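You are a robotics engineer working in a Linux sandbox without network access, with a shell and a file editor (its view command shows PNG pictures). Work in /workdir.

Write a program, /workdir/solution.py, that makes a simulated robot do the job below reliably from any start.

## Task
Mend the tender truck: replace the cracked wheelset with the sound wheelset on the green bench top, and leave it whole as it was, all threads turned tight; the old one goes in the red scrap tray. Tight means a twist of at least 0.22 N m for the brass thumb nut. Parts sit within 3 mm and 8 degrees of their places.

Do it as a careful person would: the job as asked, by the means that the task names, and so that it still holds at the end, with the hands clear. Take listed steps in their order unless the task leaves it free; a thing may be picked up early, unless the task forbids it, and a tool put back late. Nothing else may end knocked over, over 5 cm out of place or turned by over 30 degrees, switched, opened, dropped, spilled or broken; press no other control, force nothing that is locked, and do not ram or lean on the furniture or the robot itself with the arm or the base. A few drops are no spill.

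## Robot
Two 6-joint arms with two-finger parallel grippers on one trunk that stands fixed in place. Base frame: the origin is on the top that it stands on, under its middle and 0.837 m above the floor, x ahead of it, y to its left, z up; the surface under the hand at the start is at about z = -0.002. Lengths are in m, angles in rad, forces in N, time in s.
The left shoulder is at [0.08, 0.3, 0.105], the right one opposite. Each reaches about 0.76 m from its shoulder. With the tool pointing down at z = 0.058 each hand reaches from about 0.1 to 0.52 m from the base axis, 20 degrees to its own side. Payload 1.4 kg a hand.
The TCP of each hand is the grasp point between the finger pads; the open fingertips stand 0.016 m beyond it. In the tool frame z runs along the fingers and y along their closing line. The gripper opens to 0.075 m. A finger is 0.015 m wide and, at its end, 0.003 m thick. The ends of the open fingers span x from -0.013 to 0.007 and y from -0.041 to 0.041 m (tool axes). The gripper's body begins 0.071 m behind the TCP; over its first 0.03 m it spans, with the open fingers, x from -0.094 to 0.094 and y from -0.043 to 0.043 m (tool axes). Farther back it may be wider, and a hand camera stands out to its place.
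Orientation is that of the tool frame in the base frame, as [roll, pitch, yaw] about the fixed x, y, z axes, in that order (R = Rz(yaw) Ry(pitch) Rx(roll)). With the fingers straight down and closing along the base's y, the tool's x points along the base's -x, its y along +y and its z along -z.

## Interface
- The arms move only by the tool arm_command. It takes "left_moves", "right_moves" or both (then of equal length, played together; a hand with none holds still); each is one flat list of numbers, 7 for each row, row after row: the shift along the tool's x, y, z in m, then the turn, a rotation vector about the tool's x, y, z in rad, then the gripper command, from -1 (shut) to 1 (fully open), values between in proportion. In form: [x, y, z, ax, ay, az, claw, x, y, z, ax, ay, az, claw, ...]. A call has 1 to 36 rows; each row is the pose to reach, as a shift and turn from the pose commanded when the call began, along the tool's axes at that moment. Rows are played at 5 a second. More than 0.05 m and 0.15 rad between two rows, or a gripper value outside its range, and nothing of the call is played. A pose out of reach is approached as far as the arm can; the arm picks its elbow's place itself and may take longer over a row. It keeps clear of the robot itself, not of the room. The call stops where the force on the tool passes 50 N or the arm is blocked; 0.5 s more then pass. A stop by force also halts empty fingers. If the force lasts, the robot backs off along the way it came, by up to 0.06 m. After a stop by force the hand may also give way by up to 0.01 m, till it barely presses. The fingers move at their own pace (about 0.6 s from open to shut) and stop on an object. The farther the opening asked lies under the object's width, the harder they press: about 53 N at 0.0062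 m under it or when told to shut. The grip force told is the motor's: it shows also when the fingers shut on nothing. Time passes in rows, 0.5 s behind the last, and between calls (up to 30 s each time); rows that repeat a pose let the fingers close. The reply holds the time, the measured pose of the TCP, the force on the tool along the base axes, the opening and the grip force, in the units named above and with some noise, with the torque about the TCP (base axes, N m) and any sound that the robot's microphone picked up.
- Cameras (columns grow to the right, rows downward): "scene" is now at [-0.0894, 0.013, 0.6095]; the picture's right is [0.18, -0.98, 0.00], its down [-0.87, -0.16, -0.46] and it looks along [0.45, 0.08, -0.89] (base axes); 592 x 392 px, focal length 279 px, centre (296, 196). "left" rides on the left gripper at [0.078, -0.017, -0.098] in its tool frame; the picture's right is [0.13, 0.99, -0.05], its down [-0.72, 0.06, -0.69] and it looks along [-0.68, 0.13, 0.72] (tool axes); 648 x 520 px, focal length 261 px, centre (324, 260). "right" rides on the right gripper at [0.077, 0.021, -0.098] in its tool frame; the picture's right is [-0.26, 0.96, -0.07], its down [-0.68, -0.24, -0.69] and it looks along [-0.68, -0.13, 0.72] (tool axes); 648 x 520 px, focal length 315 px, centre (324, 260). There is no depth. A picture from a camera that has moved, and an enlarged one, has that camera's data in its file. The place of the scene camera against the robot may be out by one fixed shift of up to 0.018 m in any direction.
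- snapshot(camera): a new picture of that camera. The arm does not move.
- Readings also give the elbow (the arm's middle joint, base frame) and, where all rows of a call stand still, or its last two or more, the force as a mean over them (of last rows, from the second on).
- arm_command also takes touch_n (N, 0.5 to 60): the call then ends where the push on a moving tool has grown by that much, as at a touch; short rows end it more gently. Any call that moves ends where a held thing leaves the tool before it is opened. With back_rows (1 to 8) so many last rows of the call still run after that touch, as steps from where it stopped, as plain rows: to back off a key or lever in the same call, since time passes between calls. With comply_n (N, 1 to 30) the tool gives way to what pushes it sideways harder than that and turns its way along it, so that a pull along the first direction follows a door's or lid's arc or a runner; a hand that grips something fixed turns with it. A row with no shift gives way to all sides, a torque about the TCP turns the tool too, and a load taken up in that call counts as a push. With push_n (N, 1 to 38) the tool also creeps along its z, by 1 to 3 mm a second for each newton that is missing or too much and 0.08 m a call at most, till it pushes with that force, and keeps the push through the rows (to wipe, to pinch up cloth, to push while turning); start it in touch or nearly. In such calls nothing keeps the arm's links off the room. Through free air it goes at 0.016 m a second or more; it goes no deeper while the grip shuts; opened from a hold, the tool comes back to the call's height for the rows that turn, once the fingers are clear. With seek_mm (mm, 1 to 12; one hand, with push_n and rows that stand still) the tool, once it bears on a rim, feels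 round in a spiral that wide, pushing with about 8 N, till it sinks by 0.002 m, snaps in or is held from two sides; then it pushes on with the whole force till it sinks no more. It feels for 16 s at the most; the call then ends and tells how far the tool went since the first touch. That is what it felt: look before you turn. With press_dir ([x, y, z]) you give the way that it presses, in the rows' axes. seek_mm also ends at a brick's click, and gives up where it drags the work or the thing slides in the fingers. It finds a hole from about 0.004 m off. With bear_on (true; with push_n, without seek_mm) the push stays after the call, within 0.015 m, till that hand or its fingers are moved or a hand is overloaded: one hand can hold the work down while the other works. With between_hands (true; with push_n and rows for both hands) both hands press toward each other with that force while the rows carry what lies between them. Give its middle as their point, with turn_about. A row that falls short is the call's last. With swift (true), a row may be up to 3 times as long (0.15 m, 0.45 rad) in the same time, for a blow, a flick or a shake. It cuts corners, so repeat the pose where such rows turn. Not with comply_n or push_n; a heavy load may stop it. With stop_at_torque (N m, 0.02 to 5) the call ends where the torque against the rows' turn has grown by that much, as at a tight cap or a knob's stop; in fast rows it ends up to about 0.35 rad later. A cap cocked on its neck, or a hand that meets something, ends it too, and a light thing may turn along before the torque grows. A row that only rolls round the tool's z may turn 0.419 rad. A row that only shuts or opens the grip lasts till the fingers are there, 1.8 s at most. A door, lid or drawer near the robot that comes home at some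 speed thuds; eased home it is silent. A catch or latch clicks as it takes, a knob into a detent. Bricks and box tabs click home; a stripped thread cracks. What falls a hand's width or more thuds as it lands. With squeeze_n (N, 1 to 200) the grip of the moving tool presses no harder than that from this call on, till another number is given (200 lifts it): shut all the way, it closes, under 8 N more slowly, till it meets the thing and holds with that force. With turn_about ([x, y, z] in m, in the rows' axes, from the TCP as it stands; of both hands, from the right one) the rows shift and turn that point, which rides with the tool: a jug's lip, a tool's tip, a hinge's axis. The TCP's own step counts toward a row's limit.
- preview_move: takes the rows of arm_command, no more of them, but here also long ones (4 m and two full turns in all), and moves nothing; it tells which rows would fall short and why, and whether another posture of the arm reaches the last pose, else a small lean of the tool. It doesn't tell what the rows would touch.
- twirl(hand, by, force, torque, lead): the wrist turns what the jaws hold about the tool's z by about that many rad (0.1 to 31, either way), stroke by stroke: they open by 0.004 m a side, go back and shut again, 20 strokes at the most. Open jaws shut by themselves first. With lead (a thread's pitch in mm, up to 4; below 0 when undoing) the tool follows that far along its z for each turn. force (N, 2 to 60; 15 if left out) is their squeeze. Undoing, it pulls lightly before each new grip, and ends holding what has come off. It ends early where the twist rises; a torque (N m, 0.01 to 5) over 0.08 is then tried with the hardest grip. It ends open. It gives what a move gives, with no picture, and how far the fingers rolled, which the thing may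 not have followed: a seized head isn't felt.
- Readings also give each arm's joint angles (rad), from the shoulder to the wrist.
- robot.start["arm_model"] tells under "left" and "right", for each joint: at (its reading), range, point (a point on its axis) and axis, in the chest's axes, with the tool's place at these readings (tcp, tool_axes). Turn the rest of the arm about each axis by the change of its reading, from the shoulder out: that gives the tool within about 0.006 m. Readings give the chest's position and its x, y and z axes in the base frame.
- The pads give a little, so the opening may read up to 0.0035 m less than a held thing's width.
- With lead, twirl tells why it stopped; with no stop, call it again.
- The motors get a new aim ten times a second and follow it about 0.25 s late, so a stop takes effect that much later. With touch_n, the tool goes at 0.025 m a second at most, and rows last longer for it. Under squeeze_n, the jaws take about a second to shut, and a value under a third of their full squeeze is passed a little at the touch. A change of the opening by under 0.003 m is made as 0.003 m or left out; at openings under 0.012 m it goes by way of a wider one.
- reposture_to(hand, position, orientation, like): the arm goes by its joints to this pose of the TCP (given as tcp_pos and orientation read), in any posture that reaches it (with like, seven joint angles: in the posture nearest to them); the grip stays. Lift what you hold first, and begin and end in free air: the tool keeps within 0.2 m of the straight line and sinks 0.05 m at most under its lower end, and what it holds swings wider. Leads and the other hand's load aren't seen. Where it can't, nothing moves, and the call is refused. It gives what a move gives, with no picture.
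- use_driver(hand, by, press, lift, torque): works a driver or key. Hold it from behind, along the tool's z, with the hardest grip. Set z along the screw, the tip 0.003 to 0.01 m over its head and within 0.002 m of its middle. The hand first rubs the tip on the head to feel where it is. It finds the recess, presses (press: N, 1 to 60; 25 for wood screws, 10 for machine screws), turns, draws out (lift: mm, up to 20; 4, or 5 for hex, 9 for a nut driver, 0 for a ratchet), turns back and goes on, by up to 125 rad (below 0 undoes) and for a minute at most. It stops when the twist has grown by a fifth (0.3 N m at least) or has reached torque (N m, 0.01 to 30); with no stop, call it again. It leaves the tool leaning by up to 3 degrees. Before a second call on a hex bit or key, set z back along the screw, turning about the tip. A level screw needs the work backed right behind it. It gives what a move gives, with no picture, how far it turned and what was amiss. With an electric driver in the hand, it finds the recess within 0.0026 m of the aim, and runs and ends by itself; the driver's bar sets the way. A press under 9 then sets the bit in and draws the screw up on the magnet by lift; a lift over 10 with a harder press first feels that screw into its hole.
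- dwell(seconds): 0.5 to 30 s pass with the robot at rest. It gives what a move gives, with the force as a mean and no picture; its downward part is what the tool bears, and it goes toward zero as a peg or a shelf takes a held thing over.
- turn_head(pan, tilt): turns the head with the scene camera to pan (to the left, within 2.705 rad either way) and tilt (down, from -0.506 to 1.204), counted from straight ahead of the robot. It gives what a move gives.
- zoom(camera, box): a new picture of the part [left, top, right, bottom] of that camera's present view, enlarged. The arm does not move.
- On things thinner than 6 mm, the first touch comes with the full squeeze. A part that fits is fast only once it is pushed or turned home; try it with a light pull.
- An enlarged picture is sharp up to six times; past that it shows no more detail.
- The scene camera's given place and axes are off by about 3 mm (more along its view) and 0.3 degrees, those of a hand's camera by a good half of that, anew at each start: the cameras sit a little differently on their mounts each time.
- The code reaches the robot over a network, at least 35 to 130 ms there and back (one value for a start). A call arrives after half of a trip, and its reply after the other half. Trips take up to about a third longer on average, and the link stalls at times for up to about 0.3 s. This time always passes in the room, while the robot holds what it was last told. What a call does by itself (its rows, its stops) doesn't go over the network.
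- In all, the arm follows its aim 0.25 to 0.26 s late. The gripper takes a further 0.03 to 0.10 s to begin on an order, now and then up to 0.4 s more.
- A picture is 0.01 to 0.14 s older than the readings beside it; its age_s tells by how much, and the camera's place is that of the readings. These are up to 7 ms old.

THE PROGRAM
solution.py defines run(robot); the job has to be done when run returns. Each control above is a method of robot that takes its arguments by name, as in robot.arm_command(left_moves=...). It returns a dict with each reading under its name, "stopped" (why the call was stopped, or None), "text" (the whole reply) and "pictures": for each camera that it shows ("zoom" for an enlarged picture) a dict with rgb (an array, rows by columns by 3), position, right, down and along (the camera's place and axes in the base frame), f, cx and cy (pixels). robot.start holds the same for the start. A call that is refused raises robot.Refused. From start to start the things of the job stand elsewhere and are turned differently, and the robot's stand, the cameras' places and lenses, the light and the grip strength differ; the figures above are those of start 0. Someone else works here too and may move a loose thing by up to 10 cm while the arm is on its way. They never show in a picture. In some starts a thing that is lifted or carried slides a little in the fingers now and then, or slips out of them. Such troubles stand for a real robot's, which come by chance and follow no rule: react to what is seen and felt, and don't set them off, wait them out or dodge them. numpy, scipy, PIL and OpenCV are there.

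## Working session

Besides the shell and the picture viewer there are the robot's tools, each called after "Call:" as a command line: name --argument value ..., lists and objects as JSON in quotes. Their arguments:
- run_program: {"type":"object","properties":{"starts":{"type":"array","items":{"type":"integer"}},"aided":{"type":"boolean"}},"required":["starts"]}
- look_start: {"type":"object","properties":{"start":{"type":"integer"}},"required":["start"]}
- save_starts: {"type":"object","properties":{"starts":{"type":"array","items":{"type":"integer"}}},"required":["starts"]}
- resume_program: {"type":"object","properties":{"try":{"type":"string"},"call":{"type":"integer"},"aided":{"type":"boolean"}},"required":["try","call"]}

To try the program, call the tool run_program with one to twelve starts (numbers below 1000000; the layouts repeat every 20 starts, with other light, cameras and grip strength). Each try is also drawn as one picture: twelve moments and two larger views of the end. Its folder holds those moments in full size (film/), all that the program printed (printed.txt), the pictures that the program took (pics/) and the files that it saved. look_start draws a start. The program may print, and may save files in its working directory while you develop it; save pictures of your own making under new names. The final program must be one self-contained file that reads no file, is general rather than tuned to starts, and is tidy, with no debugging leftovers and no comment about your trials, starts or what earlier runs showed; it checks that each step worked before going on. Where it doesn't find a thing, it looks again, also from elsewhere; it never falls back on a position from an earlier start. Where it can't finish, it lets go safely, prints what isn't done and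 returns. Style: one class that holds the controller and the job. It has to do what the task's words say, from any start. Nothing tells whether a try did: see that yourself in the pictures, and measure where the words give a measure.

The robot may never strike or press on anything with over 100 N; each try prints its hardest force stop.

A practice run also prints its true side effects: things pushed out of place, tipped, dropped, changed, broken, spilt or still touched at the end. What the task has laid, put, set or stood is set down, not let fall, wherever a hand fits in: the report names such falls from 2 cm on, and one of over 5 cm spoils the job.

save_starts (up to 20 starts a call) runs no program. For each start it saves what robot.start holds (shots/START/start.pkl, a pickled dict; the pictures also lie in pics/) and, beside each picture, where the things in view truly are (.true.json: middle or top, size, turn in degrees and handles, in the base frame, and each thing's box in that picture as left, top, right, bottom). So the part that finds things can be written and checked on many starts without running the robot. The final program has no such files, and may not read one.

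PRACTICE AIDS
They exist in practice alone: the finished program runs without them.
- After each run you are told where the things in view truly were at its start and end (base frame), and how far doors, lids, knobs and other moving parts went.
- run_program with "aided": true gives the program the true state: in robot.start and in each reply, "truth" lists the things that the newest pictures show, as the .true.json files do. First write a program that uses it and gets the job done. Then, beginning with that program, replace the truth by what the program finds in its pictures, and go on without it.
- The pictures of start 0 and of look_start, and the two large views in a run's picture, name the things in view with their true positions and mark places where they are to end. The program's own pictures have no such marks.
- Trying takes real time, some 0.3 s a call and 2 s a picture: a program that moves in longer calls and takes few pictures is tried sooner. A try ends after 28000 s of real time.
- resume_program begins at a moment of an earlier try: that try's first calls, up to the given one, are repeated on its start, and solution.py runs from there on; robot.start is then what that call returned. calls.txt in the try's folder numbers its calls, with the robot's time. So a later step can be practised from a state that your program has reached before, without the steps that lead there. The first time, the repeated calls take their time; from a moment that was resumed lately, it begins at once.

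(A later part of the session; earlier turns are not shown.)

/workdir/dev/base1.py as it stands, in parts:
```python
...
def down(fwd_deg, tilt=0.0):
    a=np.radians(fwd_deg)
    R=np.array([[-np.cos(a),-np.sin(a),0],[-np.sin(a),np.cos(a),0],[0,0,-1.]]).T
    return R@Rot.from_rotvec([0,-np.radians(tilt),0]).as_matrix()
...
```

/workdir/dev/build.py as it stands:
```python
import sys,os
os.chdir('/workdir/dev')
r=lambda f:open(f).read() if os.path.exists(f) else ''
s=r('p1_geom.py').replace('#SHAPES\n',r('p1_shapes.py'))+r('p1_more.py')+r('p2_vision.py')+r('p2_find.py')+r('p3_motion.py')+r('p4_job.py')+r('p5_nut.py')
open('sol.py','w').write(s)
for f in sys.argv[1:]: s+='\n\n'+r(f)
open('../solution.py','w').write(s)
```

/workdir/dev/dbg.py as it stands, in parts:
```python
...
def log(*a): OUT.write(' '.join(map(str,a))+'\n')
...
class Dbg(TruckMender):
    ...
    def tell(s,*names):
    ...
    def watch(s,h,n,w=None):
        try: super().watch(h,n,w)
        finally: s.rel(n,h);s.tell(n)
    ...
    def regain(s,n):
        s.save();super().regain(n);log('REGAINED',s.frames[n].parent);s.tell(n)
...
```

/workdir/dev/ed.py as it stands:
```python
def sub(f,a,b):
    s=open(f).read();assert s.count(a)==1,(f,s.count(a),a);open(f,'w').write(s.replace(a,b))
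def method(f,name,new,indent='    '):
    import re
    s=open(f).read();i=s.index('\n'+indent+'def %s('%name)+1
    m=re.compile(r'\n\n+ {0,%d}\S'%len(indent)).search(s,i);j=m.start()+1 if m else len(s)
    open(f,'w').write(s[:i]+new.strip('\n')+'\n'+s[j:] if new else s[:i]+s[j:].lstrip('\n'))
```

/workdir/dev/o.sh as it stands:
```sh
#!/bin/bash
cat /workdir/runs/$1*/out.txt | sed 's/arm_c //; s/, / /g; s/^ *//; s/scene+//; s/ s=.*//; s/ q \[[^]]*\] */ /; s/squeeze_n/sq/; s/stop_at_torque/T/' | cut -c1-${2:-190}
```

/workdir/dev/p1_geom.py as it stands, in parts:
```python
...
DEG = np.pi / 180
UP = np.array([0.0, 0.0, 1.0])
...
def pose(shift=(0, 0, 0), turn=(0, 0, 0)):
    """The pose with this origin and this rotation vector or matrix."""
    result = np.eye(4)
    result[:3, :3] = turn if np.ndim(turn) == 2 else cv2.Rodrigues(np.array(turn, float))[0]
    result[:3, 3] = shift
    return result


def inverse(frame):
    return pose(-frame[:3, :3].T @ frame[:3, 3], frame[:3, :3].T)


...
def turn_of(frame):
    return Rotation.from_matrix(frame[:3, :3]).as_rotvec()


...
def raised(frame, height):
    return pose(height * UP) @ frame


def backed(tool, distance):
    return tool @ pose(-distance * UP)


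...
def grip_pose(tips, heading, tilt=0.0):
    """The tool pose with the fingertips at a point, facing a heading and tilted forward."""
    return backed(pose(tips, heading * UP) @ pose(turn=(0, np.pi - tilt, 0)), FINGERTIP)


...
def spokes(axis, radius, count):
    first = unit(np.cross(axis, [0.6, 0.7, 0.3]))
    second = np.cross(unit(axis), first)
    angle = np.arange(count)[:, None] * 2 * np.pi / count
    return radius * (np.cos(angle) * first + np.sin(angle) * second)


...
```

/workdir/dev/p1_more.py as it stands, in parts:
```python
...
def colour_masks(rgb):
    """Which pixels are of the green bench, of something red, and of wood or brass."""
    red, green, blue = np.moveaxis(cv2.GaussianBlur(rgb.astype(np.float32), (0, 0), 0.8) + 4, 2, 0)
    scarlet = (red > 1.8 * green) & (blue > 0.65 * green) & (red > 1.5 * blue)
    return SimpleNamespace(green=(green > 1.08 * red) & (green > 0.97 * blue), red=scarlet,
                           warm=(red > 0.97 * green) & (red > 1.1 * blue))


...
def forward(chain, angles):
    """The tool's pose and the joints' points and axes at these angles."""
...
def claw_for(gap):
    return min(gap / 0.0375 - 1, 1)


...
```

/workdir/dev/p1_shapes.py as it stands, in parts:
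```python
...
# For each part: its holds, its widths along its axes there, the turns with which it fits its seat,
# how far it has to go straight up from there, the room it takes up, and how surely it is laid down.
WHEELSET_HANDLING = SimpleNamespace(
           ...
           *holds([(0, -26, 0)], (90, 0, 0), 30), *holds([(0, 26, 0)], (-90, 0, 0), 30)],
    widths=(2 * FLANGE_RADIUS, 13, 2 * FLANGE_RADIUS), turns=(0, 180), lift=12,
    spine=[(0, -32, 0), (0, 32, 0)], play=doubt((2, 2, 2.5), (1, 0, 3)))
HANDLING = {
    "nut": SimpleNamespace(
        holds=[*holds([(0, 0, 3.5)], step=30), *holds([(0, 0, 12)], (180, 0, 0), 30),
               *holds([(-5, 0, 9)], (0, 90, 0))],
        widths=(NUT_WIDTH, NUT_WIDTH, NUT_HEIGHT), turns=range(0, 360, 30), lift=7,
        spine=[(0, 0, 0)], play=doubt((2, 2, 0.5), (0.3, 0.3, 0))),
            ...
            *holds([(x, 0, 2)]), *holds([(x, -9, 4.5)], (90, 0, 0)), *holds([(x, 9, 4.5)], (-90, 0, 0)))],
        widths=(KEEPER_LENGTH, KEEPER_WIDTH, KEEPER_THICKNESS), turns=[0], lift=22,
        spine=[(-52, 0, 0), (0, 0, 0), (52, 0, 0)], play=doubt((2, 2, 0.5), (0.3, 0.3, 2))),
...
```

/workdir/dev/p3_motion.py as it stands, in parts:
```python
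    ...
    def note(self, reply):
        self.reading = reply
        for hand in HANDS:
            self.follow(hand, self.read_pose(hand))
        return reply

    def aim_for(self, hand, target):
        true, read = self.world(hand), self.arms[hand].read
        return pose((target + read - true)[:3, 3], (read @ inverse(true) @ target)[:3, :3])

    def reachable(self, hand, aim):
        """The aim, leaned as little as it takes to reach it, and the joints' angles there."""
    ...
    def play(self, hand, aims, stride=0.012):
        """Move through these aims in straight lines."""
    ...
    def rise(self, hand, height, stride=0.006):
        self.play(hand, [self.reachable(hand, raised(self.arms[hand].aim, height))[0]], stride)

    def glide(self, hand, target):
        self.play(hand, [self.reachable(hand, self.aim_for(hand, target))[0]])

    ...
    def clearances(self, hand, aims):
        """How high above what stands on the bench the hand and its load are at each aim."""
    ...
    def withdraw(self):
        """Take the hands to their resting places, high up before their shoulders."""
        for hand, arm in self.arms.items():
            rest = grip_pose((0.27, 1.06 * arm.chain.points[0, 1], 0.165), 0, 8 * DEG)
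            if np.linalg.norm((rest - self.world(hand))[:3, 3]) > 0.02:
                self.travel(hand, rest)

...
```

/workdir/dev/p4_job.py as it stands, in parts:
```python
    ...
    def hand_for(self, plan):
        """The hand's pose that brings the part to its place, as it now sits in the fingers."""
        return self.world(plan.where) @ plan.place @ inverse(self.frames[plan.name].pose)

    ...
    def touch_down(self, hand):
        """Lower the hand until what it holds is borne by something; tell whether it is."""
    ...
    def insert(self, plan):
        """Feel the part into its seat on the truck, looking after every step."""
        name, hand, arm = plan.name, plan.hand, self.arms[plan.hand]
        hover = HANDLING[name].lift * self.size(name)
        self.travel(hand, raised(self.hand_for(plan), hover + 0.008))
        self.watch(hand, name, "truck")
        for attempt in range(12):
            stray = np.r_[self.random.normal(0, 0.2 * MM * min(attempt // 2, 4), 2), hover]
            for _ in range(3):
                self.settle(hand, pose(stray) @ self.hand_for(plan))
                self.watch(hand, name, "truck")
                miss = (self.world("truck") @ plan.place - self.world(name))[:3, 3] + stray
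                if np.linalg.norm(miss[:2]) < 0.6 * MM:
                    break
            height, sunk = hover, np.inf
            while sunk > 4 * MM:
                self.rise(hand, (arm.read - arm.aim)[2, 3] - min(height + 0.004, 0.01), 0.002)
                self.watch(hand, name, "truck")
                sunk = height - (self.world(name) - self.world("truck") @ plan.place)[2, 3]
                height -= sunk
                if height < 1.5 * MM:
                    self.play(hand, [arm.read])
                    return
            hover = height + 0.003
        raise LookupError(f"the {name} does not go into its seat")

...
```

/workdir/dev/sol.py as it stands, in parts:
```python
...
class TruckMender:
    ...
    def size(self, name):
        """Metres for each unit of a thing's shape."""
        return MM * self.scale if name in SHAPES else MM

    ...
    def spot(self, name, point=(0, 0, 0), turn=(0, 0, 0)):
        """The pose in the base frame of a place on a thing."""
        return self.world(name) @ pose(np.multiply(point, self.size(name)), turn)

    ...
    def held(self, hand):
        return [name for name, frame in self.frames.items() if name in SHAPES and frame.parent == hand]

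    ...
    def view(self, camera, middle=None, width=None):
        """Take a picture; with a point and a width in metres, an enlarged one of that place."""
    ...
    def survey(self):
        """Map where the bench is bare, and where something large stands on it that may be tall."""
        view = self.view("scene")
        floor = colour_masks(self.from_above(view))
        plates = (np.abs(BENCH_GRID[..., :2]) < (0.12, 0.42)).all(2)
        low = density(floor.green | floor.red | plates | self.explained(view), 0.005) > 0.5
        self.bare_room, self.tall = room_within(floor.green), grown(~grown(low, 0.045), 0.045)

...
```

View /tmp/a.png

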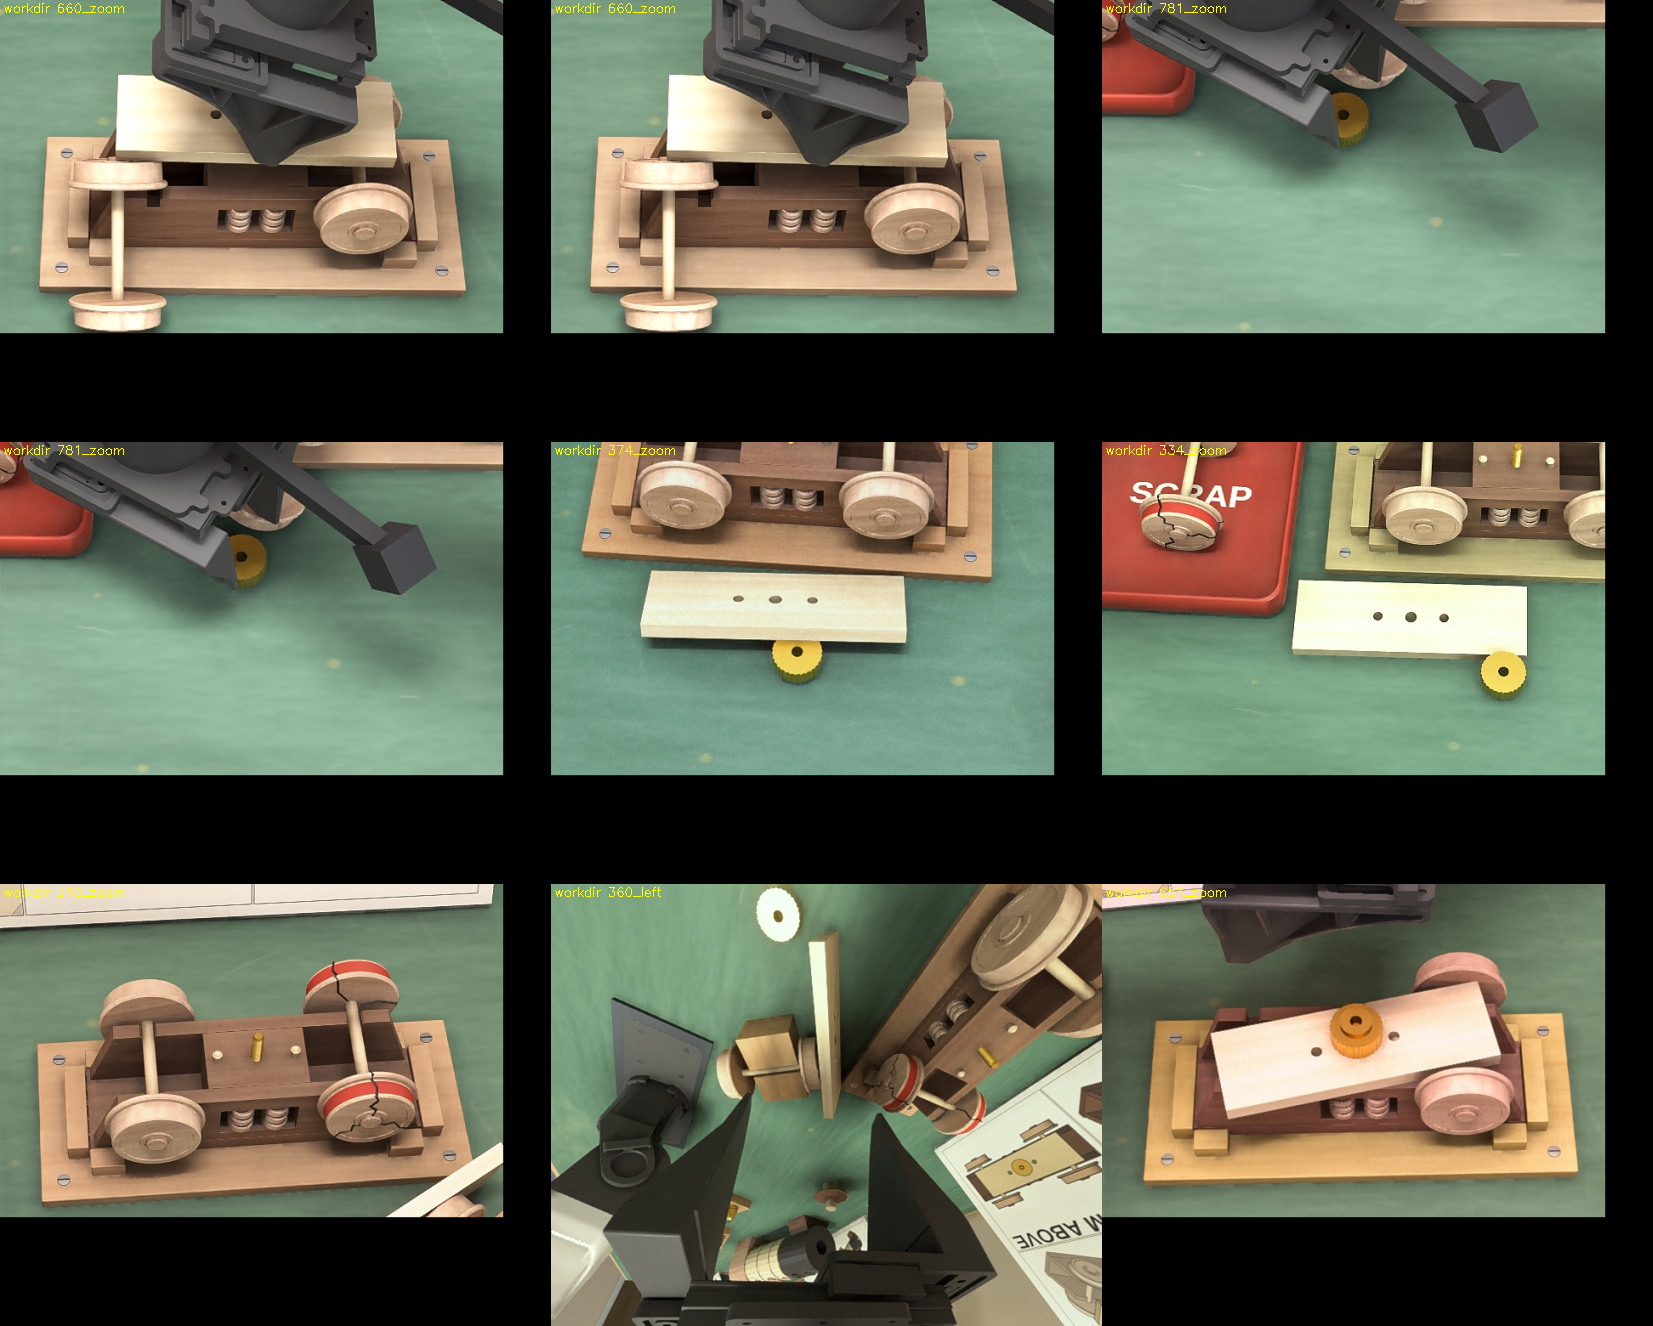

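```bash
cd /workdir/dev
cp -r /workdir/dev /tmp/dev_018 2>/dev/null
cat > e1.py <<'E'
from ed import *
# colours
sub('p1_more.py','''    return SimpleNamespace(green=(green > 1.08 * red) & (green > 0.97 * blue), red=scarlet,
                           warm=(red > 0.97 * green) & (red > 1.1 * blue))''','''    return SimpleNamespace(green=(green > 1.08 * red) & (green > 0.97 * blue) & (red < 190), red=scarlet,
                           warm=(red > 0.97 * green) & (red > 1.1 * blue))''')
# handling
sub('p1_shapes.py','''# how far it has to go straight up from there, the room it takes up, and how surely it is laid down.''','''# how far it has to go straight up from there, at what height it is clear of the truck, the room it
# takes up, and how surely it is laid down.''')
sub('p1_shapes.py','lift=12,','lift=12, clear=32,')
sub('p1_shapes.py','lift=7,','lift=7, clear=7,')
sub('p1_shapes.py','lift=22,','lift=22, clear=22,')
sub('p4_job.py','''        self.travel(hand, raised(self.hand_for(plan), hover + 0.008))
        self.watch(hand, name, "truck")
''','''        heights = np.arange(HANDLING[name].clear + 10, HANDLING[name].lift, -10) * self.size(name)
        for go, height in zip((self.travel, self.glide, self.glide), heights):
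            go(hand, raised(self.hand_for(plan), height))
            self.watch(hand, name, "truck")
''')
# motion
method('p3_motion.py','command','''
    def moves(self, hand, rows):
        """Rows of an aim and a claw value each, in the form that the robot takes."""
        steps = [(inverse(self.arms[hand].aim) @ aim, claw) for aim, claw in rows]
        return {hand + "_moves": [round(float(value), 7) for step, claw in steps
                                  for value in (*step[:3, 3], *turn_of(step), claw)]}

    def command(self, hand, rows, **options):
        """Play these rows; tell whether the hand went all the way."""
        arm = self.arms[hand]
        for first in range(0, len(rows), 36):
            batch = rows[first:first + 36]
            reply = self.note(self.robot.arm_command(**self.moves(hand, batch), **options))
            arm.aim, arm.claw = batch[-1]
            if reply["stopped"] or "out of reach" in reply["text"]:
                arm.aim = arm.read
                if self.held(hand) and "left the tool" in reply["text"]:
                    raise LookupError(f"the {self.held(hand)[0]} has slipped out of the fingers")
                return False
        return True
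''')
method('p3_motion.py','travel','''
    def route(self, hand, target):
        """Aims that lead to the target over what is in the way: well above it, or low with a part in hand."""
        arm, laden = self.arms[hand], self.held(hand)
        (start, first), (end, last) = (self.reachable(hand, aim)
                                       for aim in (arm.aim, self.aim_for(hand, target)))
        count = 2 + int(max(np.abs(last - first).max() / 0.1, np.linalg.norm((end - start)[:2, 3]) / 0.014))
        direct = [pose(point, forward(arm.chain, angles)[0][:3, :3]) for point, angles
                  in zip(np.linspace(start[:3, 3], end[:3, 3], count), np.linspace(first, last, count))]
        heights = np.linspace(start[2, 3], end[2, 3], count)
        margin, lowest = (0.014, heights.min()) if laden else (0.03, heights.clip(0.11))
        aims, lifts = direct, 0
        for _ in range(3 if laden else 1):
            needed = heights + lifts - self.clearances(hand, aims) + margin
            needed = np.minimum(np.maximum.accumulate(needed), np.maximum.accumulate(needed[::-1])[::-1])
            lifts = np.maximum(needed, lowest) - heights
            aims = [self.reachable(hand, raised(aim, lift))[0] for aim, lift in zip(direct, lifts)]
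        return [*aims, end]

    def travel(self, hand, target):
        if not self.play(hand, self.route(hand, target), 0.02):
            raise LookupError(f"the {hand} hand was held up on its way")

    def clear_of_robot(self, hand, target):
        """Whether the arm can come down to the target, and round about it, without meeting the robot."""
        aim = self.aim_for(hand, target)
        aims = [raised(aim, 0.07), backed(aim, 0.04), *[pose(shift) @ aim for shift in spokes(UP, 0.007, 5)]]
        rows = [(self.reachable(hand, aim)[0], claw_for(0.06)) for aim in aims]
        return "would meet" not in self.robot.preview_move(**self.moves(hand, rows))["text"]
''')
E
python3 e1.py
cat > x9.py <<'E'
RESUME=('018_start21',295)
def trial(m):
    m.setbacks=1;m.regain('keeper');m.survey()
    for hand in ['right']:
      for p,hd,tl in (((.104,-.013,0),108,0),((.104,-.013,0),108,24),((.1,-.157,0),90,0),((.12,.0,0),90,0),((.14,.0,0),90,0),((.09,.09,0),90,0),((.09,-.09,0),90,0),((.4,.05,0.05),20,0)):
        aim=m.aim_for(hand,grip_pose(p,hd*DEG,tl*DEG))
        aims = [raised(aim, 0.07), backed(aim, 0.04), *[pose(shift) @ aim for shift in spokes(UP, 0.007, 5)]]
        for g in (.06,.01):
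            t=time.time();r=m.robot.preview_move(**m.moves(hand,[(m.reachable(hand, a)[0], claw_for(g)) for a in aims]))
            log(p,hd,tl,g,'%.1f'%(time.time()-t),r['text'][:330])
    log(list(r))
    hand='right';top=m.spot('keeper',(0,0,9))[:3,3];T=grip_pose(top,100*DEG)
    m.arms[hand].claw=claw_for(.016);m.travel(hand,raised(T,.02));m.watch(hand,'keeper')
    top=m.spot('keeper',(0,0,9))[:3,3];T=grip_pose(top,100*DEG)
    m.glide(hand,raised(T,.004));m.touch_down(hand);m.rise(hand,-.005)
    for k in range(3):
        m.play(hand,[pose((-.015,0.006,0))@m.arms[hand].aim],.004);m.view('scene',top,.27);m.tell('keeper')
    m.rise(hand,.03);m.withdraw()
E
python3 build.py dbg.py x9.py
```

```text
(no output)
```

Call:
resume_program --try "018_start21" --call 295 --aided true

```text
start 21: the program ran to its end; ended at 422 s after 0 calls; force stops 0; side effects: tt keeper was dropped, not set down; picture: runs/019_start21/film.png
truly, at the start (base frame, m): sound wheelset middle [0.285, 0.011, 0.046], turned -92.0 degrees; sound wheelset middle [0.177, -0.231, 0.024], turned -71.0 degrees; maple keeper plate middle [0.283, -0.043, 0.055], turned -92.0 degrees; brass thumb nut middle [0.283, -0.043, 0.067], turned -92.0 degrees; cracked wheelset middle [0.281, -0.096, 0.046], turned -92.0 degrees; red scrap tray top [0.294, 0.16, -0.001], turned -93.0 degrees; tender truck leaflet middle [0.499, -0.14, 0.122], turned -93.0 degrees; round smokebox front middle [0.288, -0.427, 0.016], turned -80.0 degrees; red scrap tray middle [0.294, 0.16, 0.008], turned -93.0 degrees; notched wheelset holder middle [0.178, -0.231, 0.012], turned -71.0 degrees; walnut tender truck middle [0.283, -0.043, 0.036], turned -92.0 degrees; brass bell middle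 [0.161, -0.466, 0.02], turned -92.0 degrees; tall oak dome middle [0.159, -0.517, 0.024], turned -92.0 degrees; long dowel-hole holder middle [0.158, -0.539, 0.003], turned -92.0 degrees; red headlamp middle [0.157, -0.568, 0.019], turned -2.0 degrees; banded locomotive boiler middle [0.284, -0.655, 0.047], turned -92.0 degrees
truly, at the end (base frame, m): sound wheelset middle [0.285, 0.01, 0.046], turned -92.0 degrees; sound wheelset middle [0.283, -0.096, 0.046], turned -92.0 degrees; maple keeper plate middle [0.205, 0.019, 0.0], turned -92.0 degrees; brass thumb nut middle [0.168, -0.035, 0.003], turned 154.0 degrees; cracked wheelset middle [0.293, 0.156, 0.024], turned -94.0 degrees; red scrap tray top [0.294, 0.16, -0.001], turned -93.0 degrees; notched wheelset holder middle [0.178, -0.231, 0.012], turned -71.0 degrees; round smokebox front middle [0.288, -0.427, 0.016], turned -80.0 degrees; red scrap tray middle [0.294, 0.16, 0.008], turned -93.0 degrees; brass bell middle [0.161, -0.466, 0.02], turned -92.0 degrees; tall oak dome middle [0.159, -0.517, 0.024], turned -92.0 degrees; tender truck leaflet middle [0.499, -0.14, 0.122], turned -93.0 degrees; walnut tender truck middle [0.284, -0.043, 0.036], turned -92.0 degrees; long dowel-hole holder middle [0.158, -0.539, 0.003], turned -92.0 degrees; banded locomotive boiler middle [0.284, -0.655, 0.047], turned -92.0 degrees
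EXC FileNotFoundError: [Errno 2] No such file or directory: '/workdir/runs/018_start21/state295.pkl'
```

```bash
cd /workdir/dev && ./o.sh 019 380
```

```text
Traceback (most recent call last):
File "solution.py" line 1702 in run
m=Dbg.__new__(Dbg);vars(m).update(pickle.load(open('/workdir/runs/%s/state%d.pkl'%RESUME,'rb')));m.robot=spy;spy.n=RESUME[1]
~~~~^^^^^^^^^^^^^^^^^^^^^^^^^^^^^^^^^^^^^^^^^^^^
FileNotFoundError: [Errno 2] No such file or directory: '/workdir/runs/018_start21/state295.pkl'

real 0 s
```

```bash
cd /workdir/runs; for s in 17 19 20 21 23 24 25 36; do echo $s: $(ls 018_start$s | grep state | sed 's/state//; s/.pkl//' | sort -n); done; tail -12 018_start21/out.txt | cut -c1-200; tail -3 018_start21/calls.txt
```

```text
17: 22 130 161 180 212 245 308 316 323 328 334 339 344 350 355 360 410 448 549
19: 22 139 158 190 209 241 279 295 316 337 370 413 418 440 461 483 504 525 547 568 723 741 764 785 811 854 955
20: 22 155 188 217 238 277 315 331
21: 22 141 171 200 239 277 293
23: 22 127 157 176 197 219 241 279 320 364 386 440 486 515 613
24: 22 137 156 194 213 253 277 306 329 365 403 419 429 434 440 445 450 456 461 466 472 477
25: 22 132 151 189 219 254 273 334 350 407 448 576 601 606 611 616 621 626 631 636 641 646 651
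36: 22 130 149 170 206 225 246 267 287 301
TROUBLE Looking again: injected.
   SAVED 293
294 416s arm_c r n1 aim[204.3, 29.3, 104.6] {'squeeze_n': 200} at [203.0, 30.2, 103.8] F [0.7, 0.3, -0.2] Tz 0.03 gap 16.1 0.0 q [1.3, -0.37]  
295 422s arm_c r n28 aim[261.8, -304.4, 185.7]  at [260.1, -304.4, 185.2] F [-1.2, 1.6, -1.9] Tz -0.01 gap 16.1 0.0 q [1.46, -0.08]  
   fit@296 scene keeper=0.39 s=0.9846
   fit@297 scene keeper=0.54 s=0.9839
   hunt@299 scene keeper 0.95 [205.0, 19.3, -3.2] 0.0
REGAINED None
    keeper in truck [-60.3, -81.6, -55.3] [-0.1, -0.0, 0.2] | true [0.205, 0.019, 0.0] -92.0 0 err [-0.4, 0.3, 2.3]
STEP keeper truck
TROUBLE Stopped: no hand can take the keeper where it lies. Not done: put the keeper plate back; put the nut on and tighten it; centre the wheelsets; check the work.
real 648 s
298 422.9 s snapshot
299 423.3 s zoom
300 443.9 s snapshot
```

```bash
cd /workdir/dev && grep -c "def clear_of_robot" p3_motion.py && sed -i "s/'018_start21',295/'018_start21',293/" x9.py && python3 build.py dbg.py x9.py && head -1 x9.py
```

```text
1
RESUME=('018_start21',293)
```

Call:
resume_program --try "018_start21" --call 293 --aided true

```text
start 21: the program ran to its end; ended at 469 s after 40 calls; force stops 0; side effects: tt keeper was dropped, not set down; picture: runs/020_start21/film.png
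truly, at the start (base frame, m): sound wheelset middle [0.285, 0.011, 0.046], turned -92.0 degrees; sound wheelset middle [0.177, -0.231, 0.024], turned -71.0 degrees; maple keeper plate middle [0.283, -0.043, 0.055], turned -92.0 degrees; brass thumb nut middle [0.283, -0.043, 0.067], turned -92.0 degrees; cracked wheelset middle [0.281, -0.096, 0.046], turned -92.0 degrees; red scrap tray top [0.294, 0.16, -0.001], turned -93.0 degrees; tender truck leaflet middle [0.499, -0.14, 0.122], turned -93.0 degrees; round smokebox front middle [0.288, -0.427, 0.016], turned -80.0 degrees; red scrap tray middle [0.294, 0.16, 0.008], turned -93.0 degrees; notched wheelset holder middle [0.178, -0.231, 0.012], turned -71.0 degrees; walnut tender truck middle [0.283, -0.043, 0.036], turned -92.0 degrees; brass bell middle [0.161, -0.466, 0.02], turned -92.0 degrees; tall oak dome middle [0.159, -0.517, 0.024], turned -92.0 degrees; long dowel-hole holder middle [0.158, -0.539, 0.003], turned -92.0 degrees; red headlamp middle [0.157, -0.568, 0.019], turned -2.0 degrees; banded locomotive boiler middle [0.284, -0.655, 0.047], turned -92.0 degrees
truly, at the end (base frame, m): sound wheelset middle [0.285, 0.01, 0.046], turned -92.0 degrees; sound wheelset middle [0.283, -0.096, 0.046], turned -92.0 degrees; maple keeper plate middle [0.196, 0.026, 0.0], turned -84.0 degrees; brass thumb nut middle [0.166, -0.035, 0.003], turned 155.0 degrees; cracked wheelset middle [0.293, 0.157, 0.024], turned -94.0 degrees; red scrap tray top [0.294, 0.161, -0.001], turned -94.0 degrees; notched wheelset holder middle [0.178, -0.231, 0.012], turned -71.0 degrees; round smokebox front middle [0.288, -0.427, 0.016], turned -80.0 degrees; red scrap tray middle [0.294, 0.161, 0.008], turned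 -94.0 degrees; brass bell middle [0.161, -0.466, 0.02], turned -92.0 degrees; tall oak dome middle [0.159, -0.517, 0.024], turned -92.0 degrees; tender truck leaflet middle [0.499, -0.14, 0.122], turned -93.0 degrees; walnut tender truck middle [0.284, -0.043, 0.036], turned -92.0 degrees; long dowel-hole holder middle [0.158, -0.539, 0.003], turned -92.0 degrees; banded locomotive boiler middle [0.284, -0.655, 0.047], turned -92.0 degrees
```

```bash
cd /workdir/dev && ./o.sh 020 380
```

```text
SAVED 293
294 416s r n1 aim[204.3 29.3 104.6] {'sq': 200} at [202.9 30.4 103.6] F [-0.7 1.2 0.1] Tz 0.0 gap 16.1 0.0 
295 422s r n28 aim[261.8 -304.4 185.7]  at [259.7 -304.2 185.4] F [-1.2 1.2 -1.8] Tz -0.01 gap 16.1 0.1 
fit@296 scene keeper=0.38
fit@297 scene keeper=0.53
hunt@299 scene keeper 0.95 [204.8 19.3 -2.7] 0.2
REGAINED None
keeper in truck [-60.3 -81.7 -55.1] [-0.3 -0.1 0.1] | true [0.205 0.019 0.0] -92.0 0 err [-0.5 0.2 2.5]
(0.104 -0.013 0) 108 0 0.06 0.1 every row is in reach
(0.104 -0.013 0) 108 0 0.01 0.1 every row is in reach
(0.104 -0.013 0) 108 24 0.06 0.1 every row is in reach
(0.104 -0.013 0) 108 24 0.01 0.1 every row is in reach
(0.1 -0.157 0) 90 0 0.06 0.1 right hand would fall short: row 3 4 5 6 7 (row 3: the arm would meet the robot's body; short by 0.027 m and 0.0 rad; no clear posture reaches the last pose from here; it does with the tool turned by [-0.175 -0.192 -0.017] rad about the base axes)
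(0.1 -0.157 0) 90 0 0.01 0.1 right hand would fall short: row 3 4 5 6 7 (row 3: the arm would meet the robot's body; short by 0.027 m and 0.0 rad; no clear posture reaches the last pose from here; it does with the tool turned by [-0.175 -0.192 -0.017] rad about the base axes)
(0.12 0.0 0) 90 0 0.06 0.1 every row is in reach
(0.12 0.0 0) 90 0 0.01 0.1 every row is in reach
(0.14 0.0 0) 90 0 0.06 0.1 every row is in reach
(0.14 0.0 0) 90 0 0.01 0.1 every row is in reach
(0.09 0.09 0) 90 0 0.06 0.1 every row is in reach
(0.09 0.09 0) 90 0 0.01 0.1 every row is in reach
(0.09 -0.09 0) 90 0 0.06 0.1 right hand would fall short: row 3 4 (row 3: the arm would meet the robot's body; short by 0.005 m and 0.0 rad; another posture of the arm reaches the last pose)
(0.09 -0.09 0) 90 0 0.01 0.1 right hand would fall short: row 3 4 (row 3: the arm would meet the robot's body; short by 0.005 m and 0.0 rad; another posture of the arm reaches the last pose)
(0.4 0.05 0.05) 20 0 0.06 0.3 every row is in reach
(0.4 0.05 0.05) 20 0 0.01 0.3 every row is in reach
['stopped' 'text' 'every row is in reach' 'truth' 'pictures']
317 450s r n30 aim[198.5 32.7 47.8]  at [198.5 33.6 52.2] F [1.2 1.0 1.6] Tz 0.01 gap 16.1 0.1 
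fit@319 right keeper=0.91
keeper in right [-1.6 1.5 51.4] [3.9 -4.1 -168.5] hand err [4.5 -13.4 -3.4] [-3.2 -0.1 -2.2]
keeper in truck [-60.3 -81.3 -56.0] [0.2 -0.1 0.1] | true [0.205 0.019 0.0] -92.0 0 err [-0.2 0.2 1.7]
320 452s r n2 aim[200.3 32.6 29.5]  at [198.8 32.1 29.1] F [-1.4 -3.8 -0.8] Tz 0.0 gap 16.1 0.0 
321 452s r n1 aim[200.3 32.6 26.5]  at [198.9 32.3 27.1] F [0.1 1.9 0.8] Tz 0.0 gap 16.1 0.0 
322 453s r n1 aim[200.3 32.6 23.5]  at [199.8 32.9 26.0] F [0.1 -0.5 1.0] Tz -0.02 gap 16.1 0.0 
323 454s r n1 aim[200.3 32.6 20.5]  at [199.6 32.8 25.0] F [0.4 4.2 2.8] Tz -0.01 gap 16.1 0.0 
324 455s r n1 aim[199.6 32.8 25.0]  at [199.5 32.5 25.2] F [0.2 0.1 0.6] Tz 0.01 gap 16.1 0.1 
325 456s r n1 aim[199.6 32.8 20.0]  at [199.3 32.9 25.0] F [0.6 1.8 5.4] Tz 0.03 gap 16.1 0.1 
326 457s r n5 aim[184.6 38.8 20.0]  at [188.4 37.0 25.2] F [1.5 -0.8 0.8] Tz 0.05 gap 16.1 0.0 
keeper in truck [-60.3 -81.3 -56.0] [0.2 -0.1 0.1] | true [0.204 0.02 0.0] -91.0 0 err [0.8 -0.8 1.7]
328 459s r n5 aim[169.6 44.8 20.0]  at [172.3 42.2 25.0] F [0.5 -0.7 0.4] Tz 0.06 gap 16.1 0.1 
keeper in truck [-60.3 -81.3 -56.0] [0.2 -0.1 0.1] | true [0.199 0.024 0.0] -86.0 0 err [5.8 -4.8 1.7]
330 460s r n5 aim[154.6 50.8 20.0]  at [159.2 47.0 24.9] F [0.1 -2.8 1.6] Tz 0.02 gap 16.1 0.2 
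keeper in truck [-60.3 -81.3 -56.0] [0.2 -0.1 0.1] | true [0.196 0.026 0.0] -84.0 0 err [8.8 -6.8 1.7]
332 462s r n6 aim[154.6 50.8 50.0]  at [156.2 49.0 46.3] F [1.1 0.4 -0.3] Tz 0.05 gap 16.1 0.0 
333 469s r n32 aim[263.3 -304.4 184.3]  at [263.0 -305.6 182.3] F [-1.2 1.1 -1.3] Tz -0.01 gap 16.1 0.0 
real 50 s
```

```bash
cd /workdir/dev; cat t8.py; for d in ../runs/01[678]_*; do echo -n "$(basename $d):$(ls $d | grep state | sed 's/state//; s/.pkl//' | sort -n | head -1) "; done
```

```text
# planner offline on all layouts
import sys;sys.path.insert(0,'/workdir/dev')
from kin import truth
exec(open('/workdir/dev/replay.py').read())
def setup(s):
    F=Fake();F.start=pickle.load(open(f'/workdir/shots/{s}/start.pkl','rb'));m=Dbg(F);T=truth(s);F.p=F.start['pictures']['scene']
    tr=T['walnut tender truck'];m.scale=T['maple keeper plate']['size'][0]/.14 if 0 else max(T['maple keeper plate']['size'])/.14
    k=np.array(T['maple keeper plate']['centre']);bz=k[2]-60*MM*m.scale
    m.place('bench',pose((0,0,bz)),None,doubt(0,0));m.place('scene camera',camera_pose(F.p),None,doubt(0,0))
    d=np.array(T['cracked wheelset']['centre'])-k
    m.place('jig',pose((*k[:2],0),np.arctan2(d[1],d[0])*UP),'bench',doubt(0,0))
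    for n in m.seats:m.seat(n)
    m.seats['spare']=m.seats['cracked']
    t=T['red scrap tray'];m.place('tray',pose((*t['centre'][:2],.004),(t['yaw']+(90 if t['size'][0]>t['size'][1] else 0))*DEG*UP),'bench',doubt(0,0))
    t=T['spare'];m.place('spare',pose((*t['centre'][:2],t['centre'][2]-bz),t['yaw']*DEG*UP),'bench',doubt(0,0))
    return m,T
if __name__=='__main__':
  for s in map(int,sys.argv[1:]):
    m,T=setup(s);print('---',s,mm(m.world('truck')[:3,3]),dg(heading_of(m.world('truck'))),'spare',mm(m.world('spare')[:2,3]),T['spare']['yaw']);m.survey()
    try:
      for n,w in(('nut','bench'),('keeper','bench'),('cracked','tray'),('spare','truck'),('keeper','truck'),('nut','truck')):
        for i in range(3):
            p=m.plan(n,w)
            if p.where=='truck':m.seat(n)
            else:
                m.place(n,p.place,p.where,doubt(0,0))
                if n=='nut':m.bare_room=np.minimum(m.bare_room,np.linalg.norm(BENCH_GRID-m.world(n)[:3,3],axis=2)-.016)
            if p.where==w:break
    except RuntimeError as e:print('FAIL',e)
016_start0:13 016_start10:13 016_start11:13 016_start13: 016_start2: 016_start3:13 016_start4:13 016_start5:13 016_start6: 016_start7:13 016_start8:13 016_start9:17 017_start10:23 017_start12:23 017_start13:23 017_start14:23 017_start15:23 017_start16:23 017_start18:23 017_start2:23 017_start6:23 017_start7:23 017_start8:23 017_start9:24 018_start17:22 018_start19:22 018_start2:22 018_start20:22 018_start21:22 018_start23:22 018_start24:22 018_start25:22 018_start28:22 018_start31:22 018_start33:22 018_start36:22 
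```

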